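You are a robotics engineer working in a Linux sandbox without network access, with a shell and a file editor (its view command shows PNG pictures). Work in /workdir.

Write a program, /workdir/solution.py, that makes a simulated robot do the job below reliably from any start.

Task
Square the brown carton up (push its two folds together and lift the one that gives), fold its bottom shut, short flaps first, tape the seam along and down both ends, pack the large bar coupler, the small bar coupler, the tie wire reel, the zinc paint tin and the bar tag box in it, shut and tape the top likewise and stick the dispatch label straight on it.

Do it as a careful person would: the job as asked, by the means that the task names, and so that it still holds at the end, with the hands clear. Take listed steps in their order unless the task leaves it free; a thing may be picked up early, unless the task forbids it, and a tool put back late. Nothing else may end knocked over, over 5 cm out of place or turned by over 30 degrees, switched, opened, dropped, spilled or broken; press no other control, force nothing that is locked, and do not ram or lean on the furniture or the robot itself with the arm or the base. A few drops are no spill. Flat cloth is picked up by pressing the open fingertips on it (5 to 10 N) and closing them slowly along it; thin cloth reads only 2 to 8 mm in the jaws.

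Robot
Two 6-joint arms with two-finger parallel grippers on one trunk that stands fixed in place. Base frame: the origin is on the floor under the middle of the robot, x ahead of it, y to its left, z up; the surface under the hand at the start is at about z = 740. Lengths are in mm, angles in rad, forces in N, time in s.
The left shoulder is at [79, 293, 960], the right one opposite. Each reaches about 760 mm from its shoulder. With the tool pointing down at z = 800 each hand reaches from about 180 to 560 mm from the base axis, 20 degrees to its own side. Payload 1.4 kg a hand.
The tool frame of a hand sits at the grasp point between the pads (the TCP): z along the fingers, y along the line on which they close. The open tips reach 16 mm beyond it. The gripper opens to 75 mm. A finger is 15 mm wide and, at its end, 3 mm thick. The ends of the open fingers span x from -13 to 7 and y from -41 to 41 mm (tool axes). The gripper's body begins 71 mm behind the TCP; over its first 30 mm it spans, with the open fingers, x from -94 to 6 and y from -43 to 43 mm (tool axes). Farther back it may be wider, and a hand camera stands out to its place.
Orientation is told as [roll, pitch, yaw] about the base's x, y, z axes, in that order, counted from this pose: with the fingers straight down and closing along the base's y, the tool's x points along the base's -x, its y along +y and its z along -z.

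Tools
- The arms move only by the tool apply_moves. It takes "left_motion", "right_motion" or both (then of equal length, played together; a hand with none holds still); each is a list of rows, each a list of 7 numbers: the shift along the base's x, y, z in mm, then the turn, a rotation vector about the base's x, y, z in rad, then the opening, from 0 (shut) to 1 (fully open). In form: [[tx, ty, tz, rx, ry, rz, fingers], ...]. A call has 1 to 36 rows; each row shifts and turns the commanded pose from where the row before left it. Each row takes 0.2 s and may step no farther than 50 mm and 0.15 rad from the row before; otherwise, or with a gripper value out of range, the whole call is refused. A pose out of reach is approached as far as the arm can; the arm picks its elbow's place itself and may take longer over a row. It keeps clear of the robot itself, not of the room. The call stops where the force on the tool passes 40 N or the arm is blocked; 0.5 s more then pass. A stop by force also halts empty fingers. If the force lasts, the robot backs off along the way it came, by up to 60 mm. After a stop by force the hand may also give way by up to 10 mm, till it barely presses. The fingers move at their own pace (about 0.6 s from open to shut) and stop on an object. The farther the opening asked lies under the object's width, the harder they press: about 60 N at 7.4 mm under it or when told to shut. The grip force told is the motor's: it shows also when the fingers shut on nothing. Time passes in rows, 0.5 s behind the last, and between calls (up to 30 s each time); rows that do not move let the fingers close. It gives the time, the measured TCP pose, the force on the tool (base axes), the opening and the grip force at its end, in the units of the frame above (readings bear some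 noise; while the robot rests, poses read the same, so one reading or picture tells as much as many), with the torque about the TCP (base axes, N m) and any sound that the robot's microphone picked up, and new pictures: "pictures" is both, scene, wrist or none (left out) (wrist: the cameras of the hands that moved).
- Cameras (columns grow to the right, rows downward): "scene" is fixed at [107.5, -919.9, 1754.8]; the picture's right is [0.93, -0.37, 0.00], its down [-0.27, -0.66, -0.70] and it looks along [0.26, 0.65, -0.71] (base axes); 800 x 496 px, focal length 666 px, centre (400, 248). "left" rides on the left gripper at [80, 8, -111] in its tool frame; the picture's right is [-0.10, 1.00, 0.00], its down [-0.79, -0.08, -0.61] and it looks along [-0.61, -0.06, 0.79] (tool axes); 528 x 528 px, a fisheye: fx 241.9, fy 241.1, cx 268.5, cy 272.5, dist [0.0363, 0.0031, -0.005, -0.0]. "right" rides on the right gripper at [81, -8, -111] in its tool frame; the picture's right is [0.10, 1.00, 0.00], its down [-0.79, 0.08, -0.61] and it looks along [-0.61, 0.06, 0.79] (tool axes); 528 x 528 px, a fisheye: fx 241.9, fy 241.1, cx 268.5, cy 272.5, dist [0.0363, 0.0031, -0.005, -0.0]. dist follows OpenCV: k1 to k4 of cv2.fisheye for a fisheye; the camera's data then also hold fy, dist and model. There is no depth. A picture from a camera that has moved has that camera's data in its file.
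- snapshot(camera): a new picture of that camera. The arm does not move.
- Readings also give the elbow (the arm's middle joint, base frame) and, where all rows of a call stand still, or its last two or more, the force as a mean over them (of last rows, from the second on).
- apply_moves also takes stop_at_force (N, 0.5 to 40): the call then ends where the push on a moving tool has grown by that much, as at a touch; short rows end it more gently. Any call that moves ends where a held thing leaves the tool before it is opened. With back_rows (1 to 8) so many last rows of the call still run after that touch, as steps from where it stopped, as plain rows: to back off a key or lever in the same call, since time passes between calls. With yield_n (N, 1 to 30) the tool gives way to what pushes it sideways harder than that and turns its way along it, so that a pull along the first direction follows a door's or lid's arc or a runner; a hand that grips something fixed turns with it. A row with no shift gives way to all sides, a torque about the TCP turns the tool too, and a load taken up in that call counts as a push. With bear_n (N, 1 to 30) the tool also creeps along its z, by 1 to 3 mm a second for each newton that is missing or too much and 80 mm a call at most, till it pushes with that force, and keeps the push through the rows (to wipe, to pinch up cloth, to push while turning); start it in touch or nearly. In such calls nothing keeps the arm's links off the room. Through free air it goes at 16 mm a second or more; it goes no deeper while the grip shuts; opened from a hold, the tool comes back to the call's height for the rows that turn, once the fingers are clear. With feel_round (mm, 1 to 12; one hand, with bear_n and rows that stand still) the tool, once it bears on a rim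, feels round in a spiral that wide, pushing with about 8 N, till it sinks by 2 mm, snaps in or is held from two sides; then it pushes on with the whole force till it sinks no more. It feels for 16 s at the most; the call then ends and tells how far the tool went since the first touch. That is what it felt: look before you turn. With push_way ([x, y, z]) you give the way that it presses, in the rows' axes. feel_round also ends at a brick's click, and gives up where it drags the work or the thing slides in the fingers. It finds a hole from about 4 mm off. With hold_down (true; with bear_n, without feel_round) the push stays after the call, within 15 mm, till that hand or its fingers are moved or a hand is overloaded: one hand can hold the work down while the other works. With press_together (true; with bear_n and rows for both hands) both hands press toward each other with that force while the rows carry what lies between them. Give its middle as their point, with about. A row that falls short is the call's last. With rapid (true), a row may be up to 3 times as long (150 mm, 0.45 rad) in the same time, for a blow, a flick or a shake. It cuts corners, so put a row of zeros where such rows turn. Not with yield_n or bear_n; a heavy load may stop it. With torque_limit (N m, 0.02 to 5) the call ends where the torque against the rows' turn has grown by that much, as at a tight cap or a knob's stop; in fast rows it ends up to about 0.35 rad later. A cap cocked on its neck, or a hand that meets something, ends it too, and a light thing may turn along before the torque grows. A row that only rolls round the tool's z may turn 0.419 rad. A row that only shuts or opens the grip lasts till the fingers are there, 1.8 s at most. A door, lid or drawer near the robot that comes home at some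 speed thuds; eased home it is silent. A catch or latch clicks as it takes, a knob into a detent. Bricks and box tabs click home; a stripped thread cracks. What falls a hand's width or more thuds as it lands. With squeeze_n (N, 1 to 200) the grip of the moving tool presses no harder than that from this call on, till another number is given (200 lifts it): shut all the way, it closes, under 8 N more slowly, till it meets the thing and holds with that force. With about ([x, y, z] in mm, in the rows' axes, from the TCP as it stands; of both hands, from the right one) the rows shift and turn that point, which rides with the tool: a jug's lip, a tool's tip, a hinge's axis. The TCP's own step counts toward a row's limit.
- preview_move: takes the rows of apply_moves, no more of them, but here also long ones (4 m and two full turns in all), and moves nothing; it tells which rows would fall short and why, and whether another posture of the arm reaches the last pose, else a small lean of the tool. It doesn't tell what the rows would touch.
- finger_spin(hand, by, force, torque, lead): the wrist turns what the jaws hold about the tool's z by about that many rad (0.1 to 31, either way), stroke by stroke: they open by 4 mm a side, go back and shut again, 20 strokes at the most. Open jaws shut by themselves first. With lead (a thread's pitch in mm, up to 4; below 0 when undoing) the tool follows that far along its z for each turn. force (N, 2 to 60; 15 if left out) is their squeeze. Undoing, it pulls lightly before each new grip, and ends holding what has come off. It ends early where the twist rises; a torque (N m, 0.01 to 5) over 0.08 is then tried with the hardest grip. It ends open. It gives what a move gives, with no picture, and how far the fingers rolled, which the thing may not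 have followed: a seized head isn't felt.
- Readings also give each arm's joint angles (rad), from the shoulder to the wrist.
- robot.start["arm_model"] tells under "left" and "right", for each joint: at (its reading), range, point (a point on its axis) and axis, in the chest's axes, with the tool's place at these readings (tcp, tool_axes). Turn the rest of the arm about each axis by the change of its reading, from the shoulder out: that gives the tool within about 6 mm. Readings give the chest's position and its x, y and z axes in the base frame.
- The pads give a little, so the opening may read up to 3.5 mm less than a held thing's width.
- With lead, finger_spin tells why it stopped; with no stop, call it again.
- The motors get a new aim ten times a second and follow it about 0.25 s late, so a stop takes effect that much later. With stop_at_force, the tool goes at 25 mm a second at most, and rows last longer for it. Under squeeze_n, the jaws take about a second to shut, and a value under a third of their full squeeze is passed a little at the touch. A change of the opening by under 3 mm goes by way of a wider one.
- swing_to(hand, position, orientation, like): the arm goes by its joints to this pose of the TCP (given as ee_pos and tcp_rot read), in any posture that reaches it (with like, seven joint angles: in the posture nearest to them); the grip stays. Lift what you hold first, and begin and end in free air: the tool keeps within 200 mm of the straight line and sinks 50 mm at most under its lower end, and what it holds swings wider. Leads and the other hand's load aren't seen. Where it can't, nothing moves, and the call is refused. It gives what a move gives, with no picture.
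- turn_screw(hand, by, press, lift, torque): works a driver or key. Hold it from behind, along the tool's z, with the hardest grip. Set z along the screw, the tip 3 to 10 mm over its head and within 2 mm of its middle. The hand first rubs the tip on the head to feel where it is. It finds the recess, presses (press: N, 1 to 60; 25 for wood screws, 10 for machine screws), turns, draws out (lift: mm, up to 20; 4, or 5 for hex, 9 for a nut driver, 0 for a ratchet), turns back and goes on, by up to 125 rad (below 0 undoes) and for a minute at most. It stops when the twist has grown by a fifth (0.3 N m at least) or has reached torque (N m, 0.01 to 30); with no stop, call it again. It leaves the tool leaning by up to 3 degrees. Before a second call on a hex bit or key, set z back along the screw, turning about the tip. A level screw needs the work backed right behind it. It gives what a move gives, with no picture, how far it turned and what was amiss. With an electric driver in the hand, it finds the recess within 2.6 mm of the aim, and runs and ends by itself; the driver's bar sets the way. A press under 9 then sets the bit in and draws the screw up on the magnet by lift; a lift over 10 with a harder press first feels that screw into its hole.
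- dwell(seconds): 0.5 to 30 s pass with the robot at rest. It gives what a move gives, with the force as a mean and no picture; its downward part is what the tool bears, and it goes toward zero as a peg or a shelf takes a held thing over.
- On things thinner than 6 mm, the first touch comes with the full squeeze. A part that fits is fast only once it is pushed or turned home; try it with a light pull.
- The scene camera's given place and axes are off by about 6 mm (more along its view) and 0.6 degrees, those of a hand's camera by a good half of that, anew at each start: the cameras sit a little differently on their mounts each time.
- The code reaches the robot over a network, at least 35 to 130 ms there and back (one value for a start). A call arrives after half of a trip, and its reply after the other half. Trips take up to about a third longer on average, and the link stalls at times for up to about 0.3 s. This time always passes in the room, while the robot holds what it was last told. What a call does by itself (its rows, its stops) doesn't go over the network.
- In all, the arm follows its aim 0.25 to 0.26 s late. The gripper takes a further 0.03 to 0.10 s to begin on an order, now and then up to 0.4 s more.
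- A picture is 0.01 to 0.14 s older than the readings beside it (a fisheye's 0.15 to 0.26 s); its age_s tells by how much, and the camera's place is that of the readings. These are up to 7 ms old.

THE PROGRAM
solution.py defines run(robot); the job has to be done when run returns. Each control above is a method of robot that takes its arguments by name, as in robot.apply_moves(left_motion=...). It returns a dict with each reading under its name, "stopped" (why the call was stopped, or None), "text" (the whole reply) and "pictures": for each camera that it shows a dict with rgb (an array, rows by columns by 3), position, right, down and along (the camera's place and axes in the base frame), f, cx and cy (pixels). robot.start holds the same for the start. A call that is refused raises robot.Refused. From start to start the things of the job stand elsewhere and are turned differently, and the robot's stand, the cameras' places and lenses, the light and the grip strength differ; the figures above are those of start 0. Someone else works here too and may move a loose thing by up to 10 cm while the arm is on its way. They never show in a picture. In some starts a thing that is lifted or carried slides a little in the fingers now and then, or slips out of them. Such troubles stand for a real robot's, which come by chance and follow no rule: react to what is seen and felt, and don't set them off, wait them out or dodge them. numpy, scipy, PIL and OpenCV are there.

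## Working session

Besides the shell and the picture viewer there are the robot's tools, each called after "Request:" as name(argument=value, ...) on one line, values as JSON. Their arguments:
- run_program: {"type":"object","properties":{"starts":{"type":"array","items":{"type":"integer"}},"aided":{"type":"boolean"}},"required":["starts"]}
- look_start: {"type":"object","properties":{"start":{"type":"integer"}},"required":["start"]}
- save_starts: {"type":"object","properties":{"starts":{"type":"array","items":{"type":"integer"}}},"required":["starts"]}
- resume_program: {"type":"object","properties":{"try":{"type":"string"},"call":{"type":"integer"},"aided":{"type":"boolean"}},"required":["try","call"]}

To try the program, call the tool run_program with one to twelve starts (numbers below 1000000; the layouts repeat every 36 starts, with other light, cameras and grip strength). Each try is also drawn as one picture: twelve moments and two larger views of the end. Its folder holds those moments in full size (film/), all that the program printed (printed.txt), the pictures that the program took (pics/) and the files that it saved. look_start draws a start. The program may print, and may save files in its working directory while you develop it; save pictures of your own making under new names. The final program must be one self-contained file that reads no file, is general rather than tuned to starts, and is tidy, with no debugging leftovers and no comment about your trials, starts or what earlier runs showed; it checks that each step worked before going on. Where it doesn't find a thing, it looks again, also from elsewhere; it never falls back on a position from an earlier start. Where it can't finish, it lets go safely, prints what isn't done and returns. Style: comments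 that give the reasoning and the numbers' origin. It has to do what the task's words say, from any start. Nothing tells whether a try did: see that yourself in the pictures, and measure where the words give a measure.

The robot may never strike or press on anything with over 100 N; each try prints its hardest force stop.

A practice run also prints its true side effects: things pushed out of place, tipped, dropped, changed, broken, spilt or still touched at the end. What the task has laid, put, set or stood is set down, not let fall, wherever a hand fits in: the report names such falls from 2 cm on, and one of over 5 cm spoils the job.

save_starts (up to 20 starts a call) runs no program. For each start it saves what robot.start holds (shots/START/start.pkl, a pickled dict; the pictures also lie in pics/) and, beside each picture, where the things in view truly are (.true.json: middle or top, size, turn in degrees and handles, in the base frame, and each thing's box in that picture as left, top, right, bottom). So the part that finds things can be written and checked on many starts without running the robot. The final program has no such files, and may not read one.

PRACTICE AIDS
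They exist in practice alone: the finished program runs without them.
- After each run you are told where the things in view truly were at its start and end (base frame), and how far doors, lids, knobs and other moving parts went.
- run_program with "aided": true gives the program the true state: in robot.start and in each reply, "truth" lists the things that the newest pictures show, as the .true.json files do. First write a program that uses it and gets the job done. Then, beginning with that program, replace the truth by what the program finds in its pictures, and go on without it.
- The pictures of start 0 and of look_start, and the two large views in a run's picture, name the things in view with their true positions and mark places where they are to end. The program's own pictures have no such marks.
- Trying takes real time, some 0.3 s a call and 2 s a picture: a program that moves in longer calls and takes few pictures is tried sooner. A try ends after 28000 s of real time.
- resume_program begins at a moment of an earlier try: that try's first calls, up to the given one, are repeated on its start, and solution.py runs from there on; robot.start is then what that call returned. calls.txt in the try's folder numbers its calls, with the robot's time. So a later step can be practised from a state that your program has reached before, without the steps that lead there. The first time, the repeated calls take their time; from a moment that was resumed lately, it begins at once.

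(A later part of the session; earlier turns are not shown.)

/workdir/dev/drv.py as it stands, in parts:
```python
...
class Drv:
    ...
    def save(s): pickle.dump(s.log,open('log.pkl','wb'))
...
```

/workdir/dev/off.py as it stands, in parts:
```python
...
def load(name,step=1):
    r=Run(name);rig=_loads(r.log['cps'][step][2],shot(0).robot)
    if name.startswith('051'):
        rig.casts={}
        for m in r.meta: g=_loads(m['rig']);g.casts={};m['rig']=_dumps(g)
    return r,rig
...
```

View /workdir/tmp/a.png

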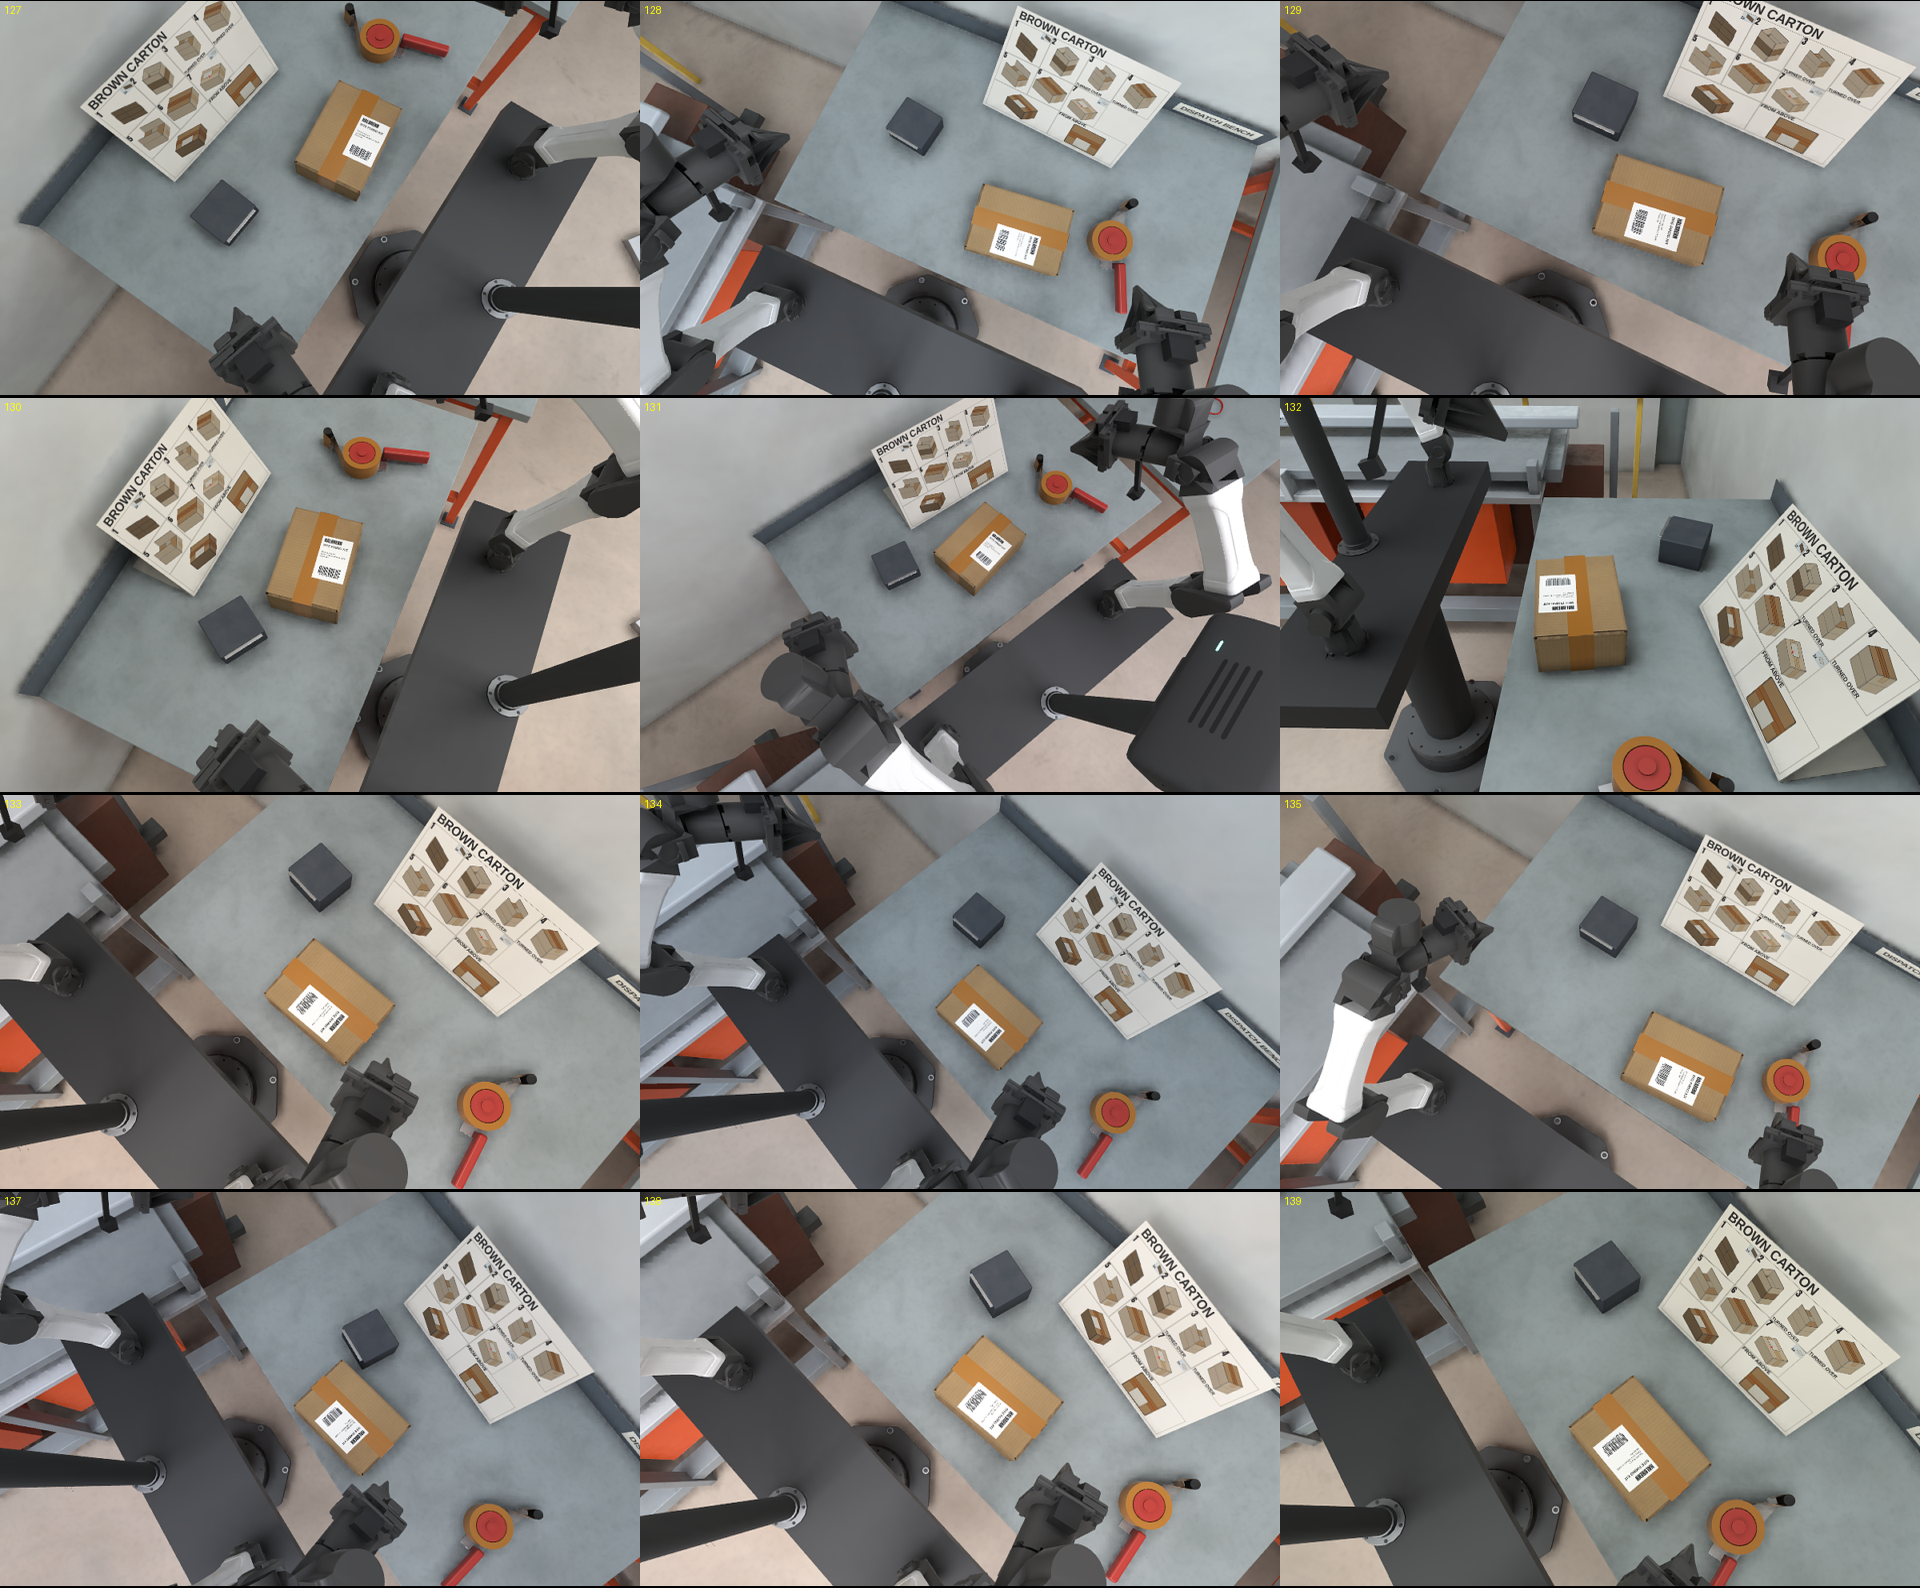

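View /workdir/tmp/b.png

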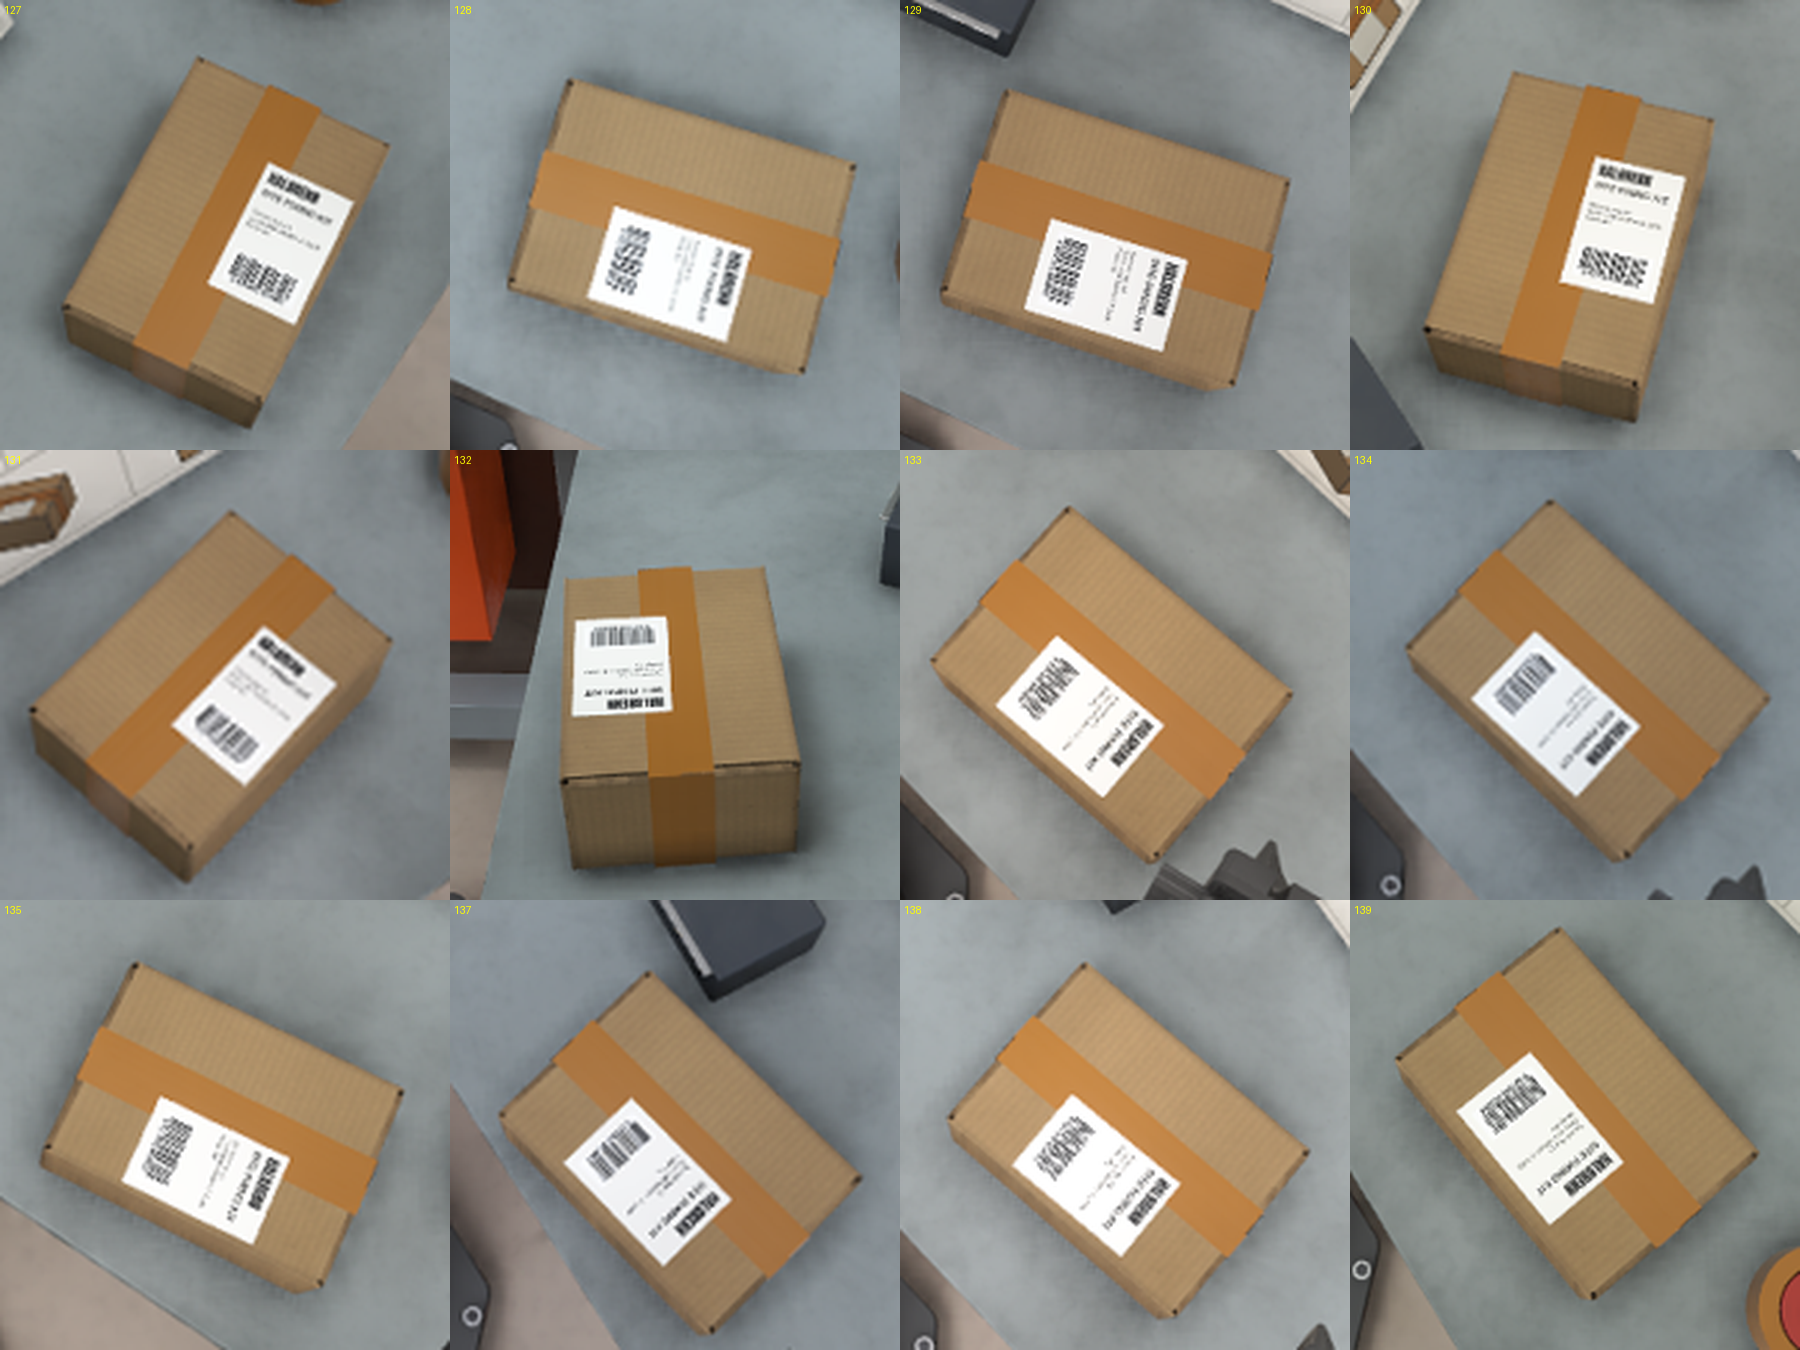

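```bash
cd /workdir; timeout 100 python3 - <<'EOF'
from PIL import Image, ImageDraw
import glob, json, numpy as np
ds=sorted(glob.glob('runs/105_start*'))
Z=Image.new('RGB',(4*450,3*450))
def crop(f):
    c=json.load(open(f[:-3]+'json')); im=Image.open(f).convert('RGB')
    p=np.array([455,-140,790])-np.array(c['position']); z=p@c['along']
    u,v=(c['cx']+c['f']*(p@c['right'])/z),(c['cy']+c['f']*(p@c['down'])/z); r=165*c['f']/z
    return im.crop((u-r,v-r,u+r,v+r))
for i,d in enumerate(ds):
    fs=sorted(glob.glob(d+'/pics/*scene.png')); fs=fs[len(fs)//2:]
    sc=[]
    for f in fs:
        h=np.array(crop(f).convert('HSV')).astype(int)
        sc.append(((h[...,0]>30)&(h[...,0]<42)&(h[...,1]>190)&(h[...,2]>80)).sum())
    f=fs[int(np.argmax(sc))]
    b=crop(f).resize((450,450),Image.LANCZOS); ImageDraw.Draw(b).text((4,4),d[-3:]+' '+f[-13:-4],fill='yellow'); Z.paste(b,(i%4*450,i//4*450))
Z.save('tmp/c.png')
EOF
```

```text
(no output)
```

View /workdir/tmp/c.png

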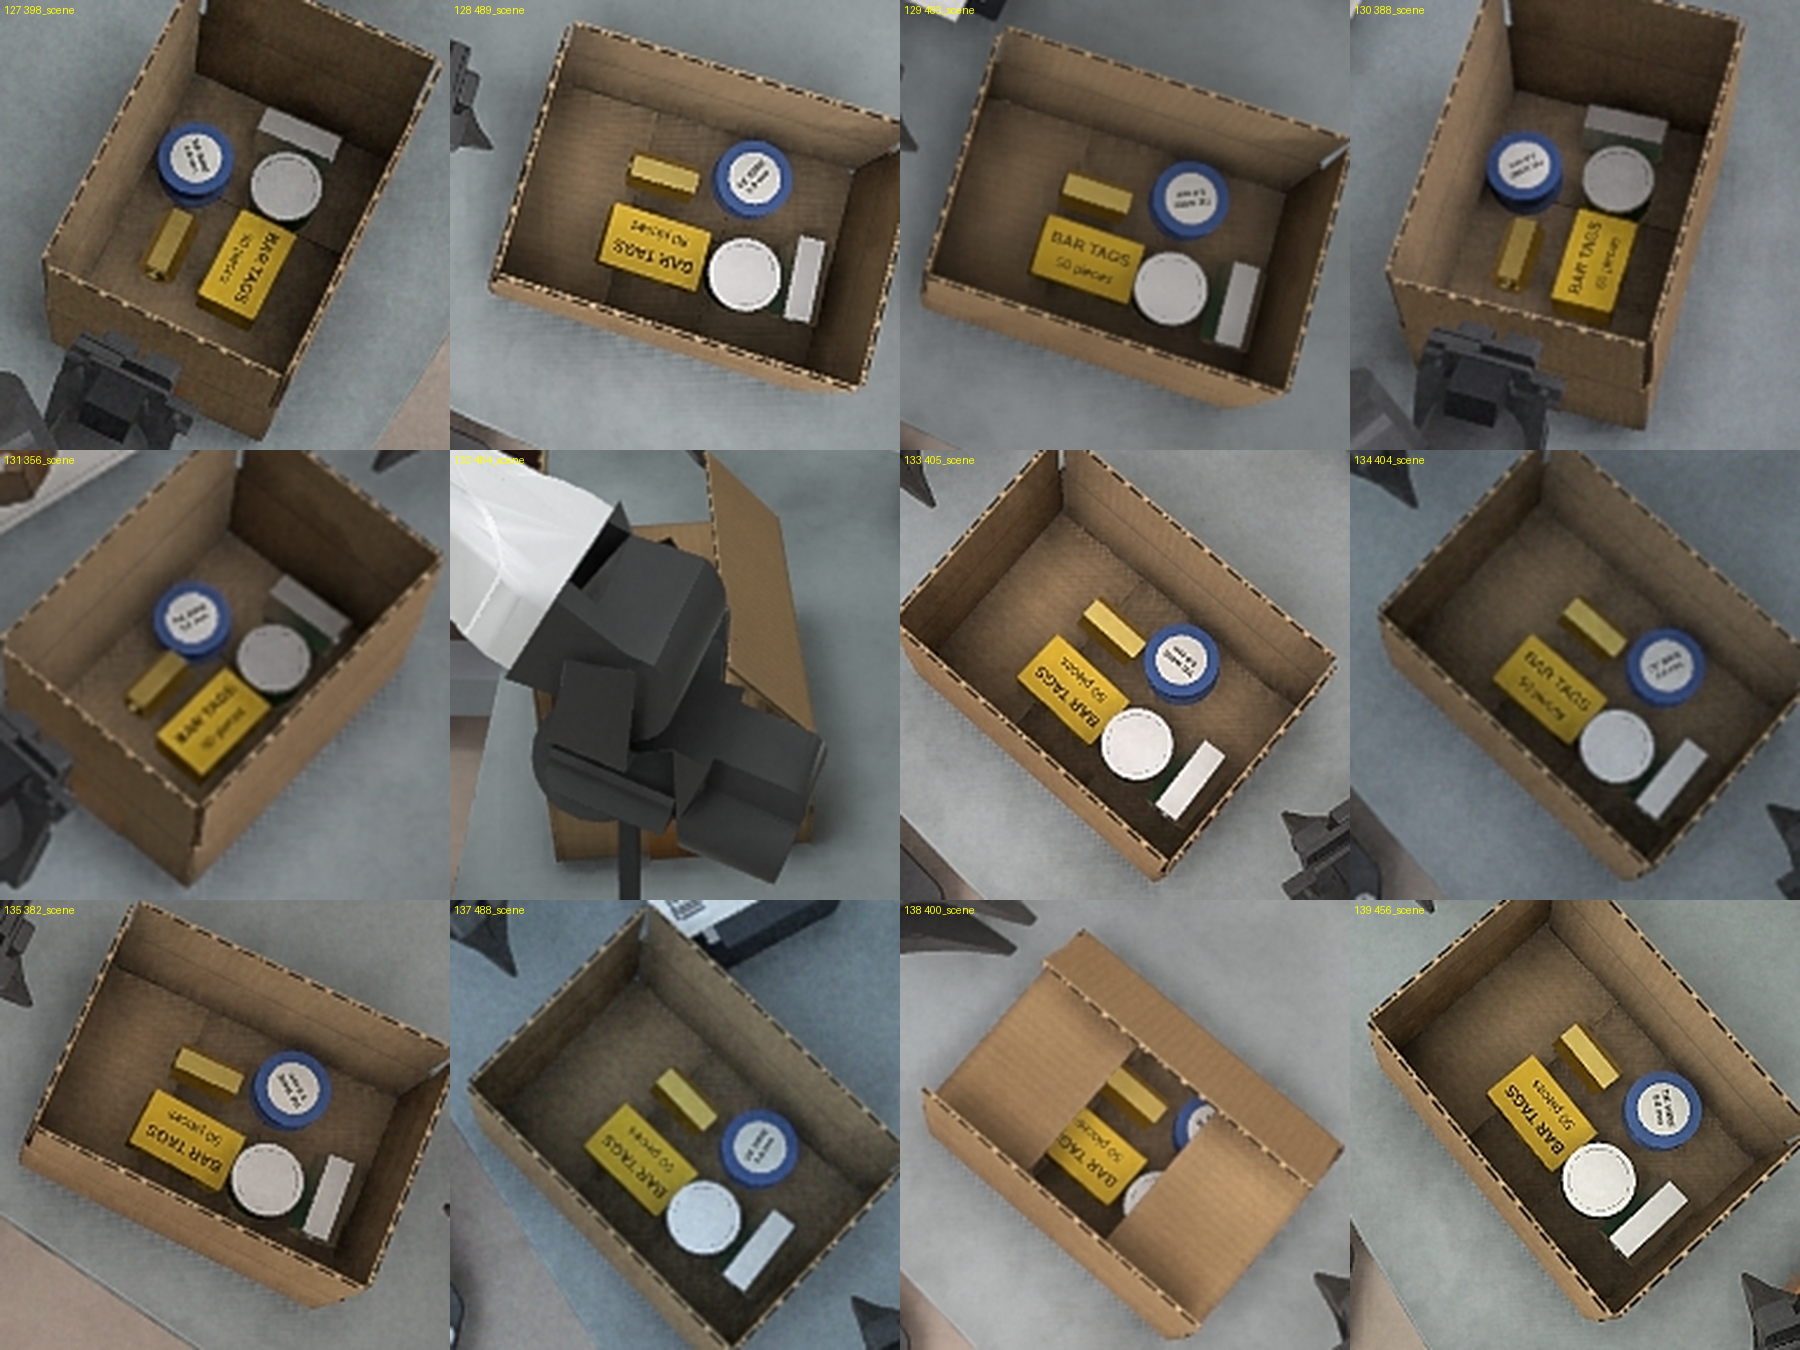

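```bash
cd /workdir; timeout 100 python3 - <<'EOF'
from PIL import Image, ImageDraw
import glob
Z=Image.new('RGB',(6*320,4*320)); i=0
for s,lo,hi,n in ((132,400,462,18),(138,380,399,6)):
    fs=[f for f in sorted(glob.glob(f'runs/105_start{s}/pics/*.png')) if lo<=int(f.split('/')[-1][:3])<=hi and (('scene' in f)==(s==138))][-n:]
    for f in fs:
        im=Image.open(f).convert('RGB')
        if s==138: im=im.crop((280,130,580,430))
        b=im.resize((320,320),Image.LANCZOS); ImageDraw.Draw(b).text((4,4),f'{s} '+f.split('/')[-1],fill='yellow'); Z.paste(b,(i%6*320,i//6*320)); i+=1
Z.save('tmp/c.png')
EOF
cmp solution.py tmp/final_105.py && echo final
```

```text
final
```

View /workdir/tmp/c.png

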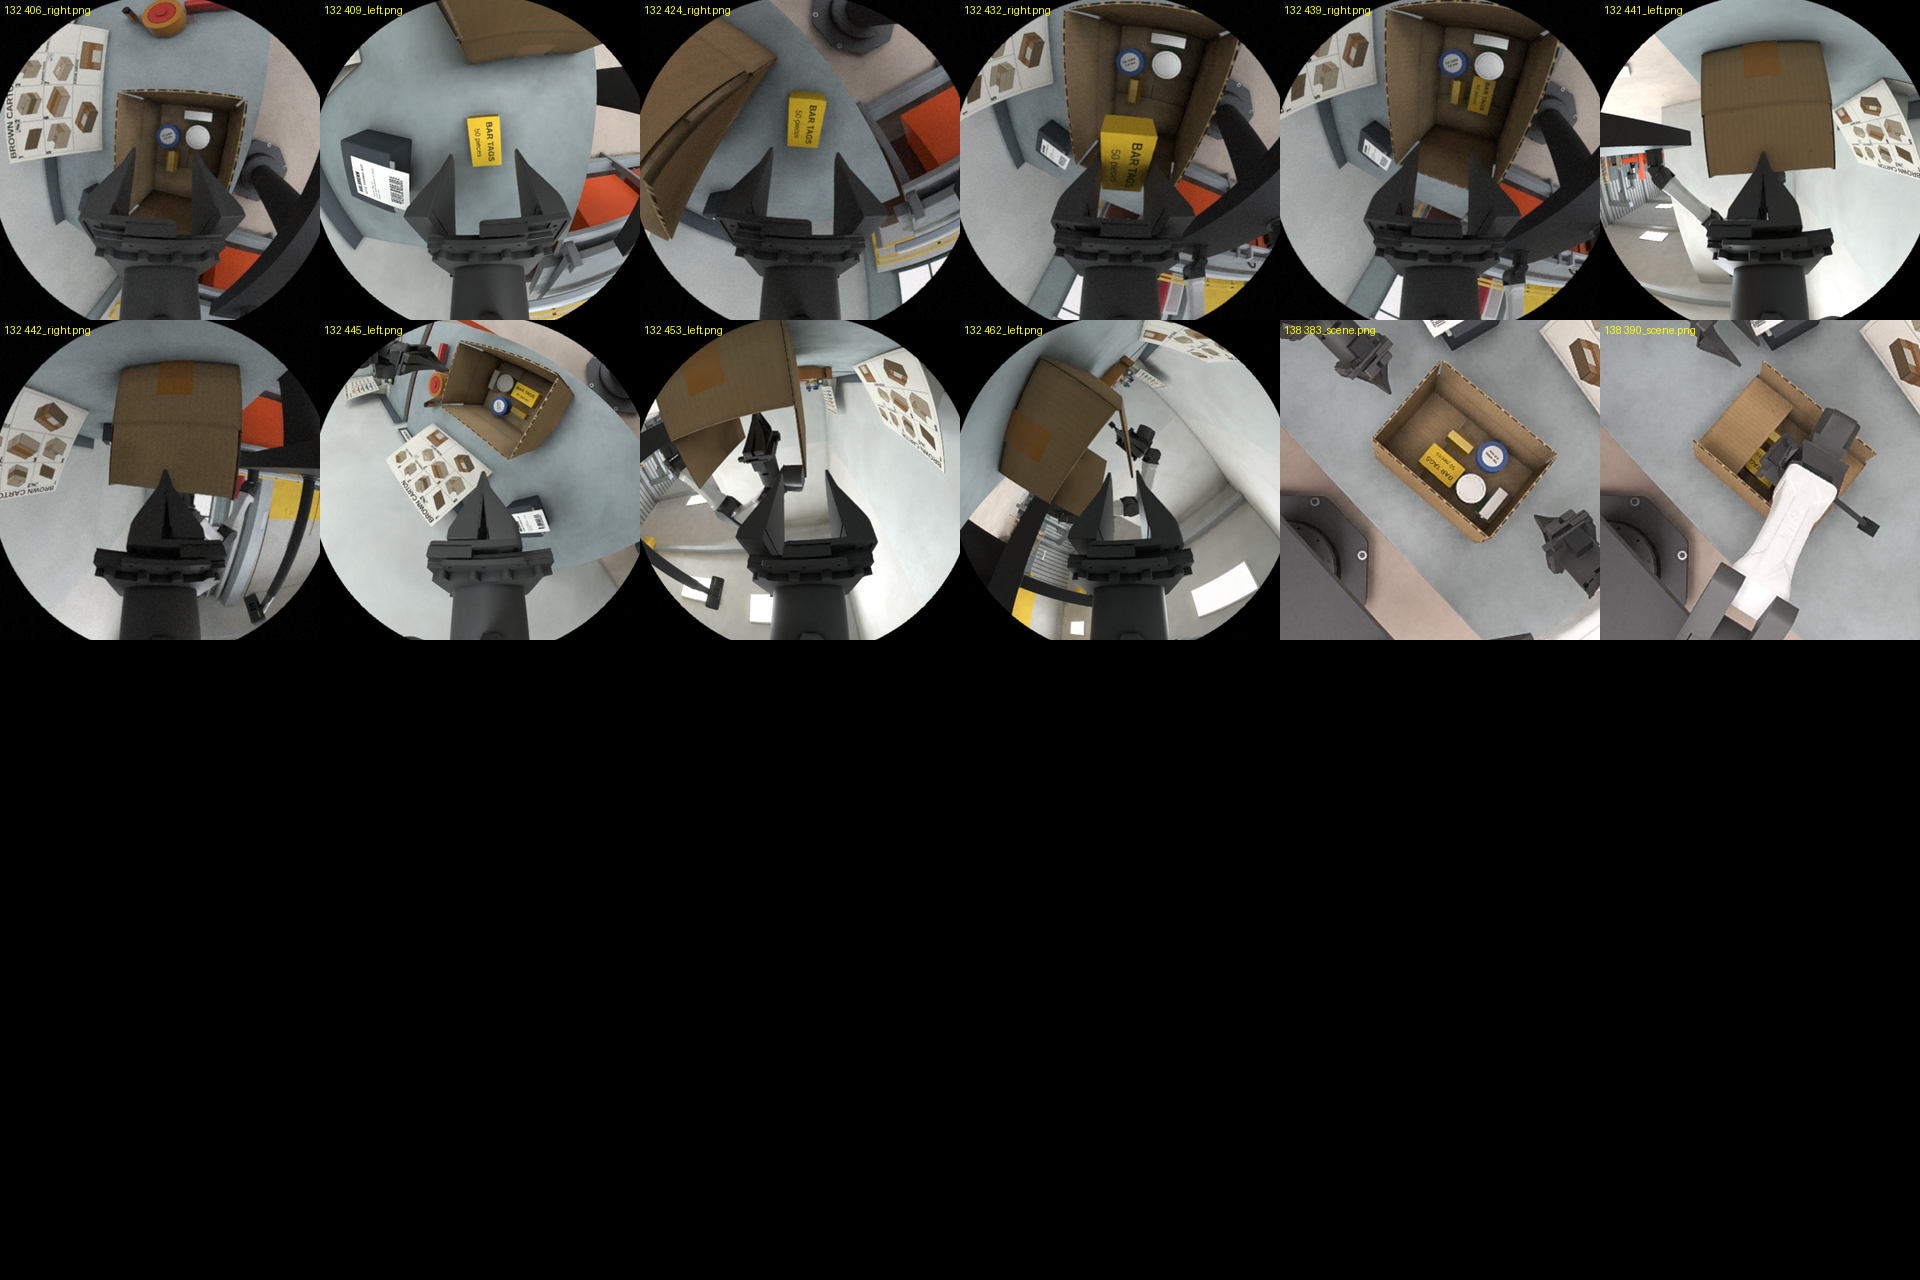

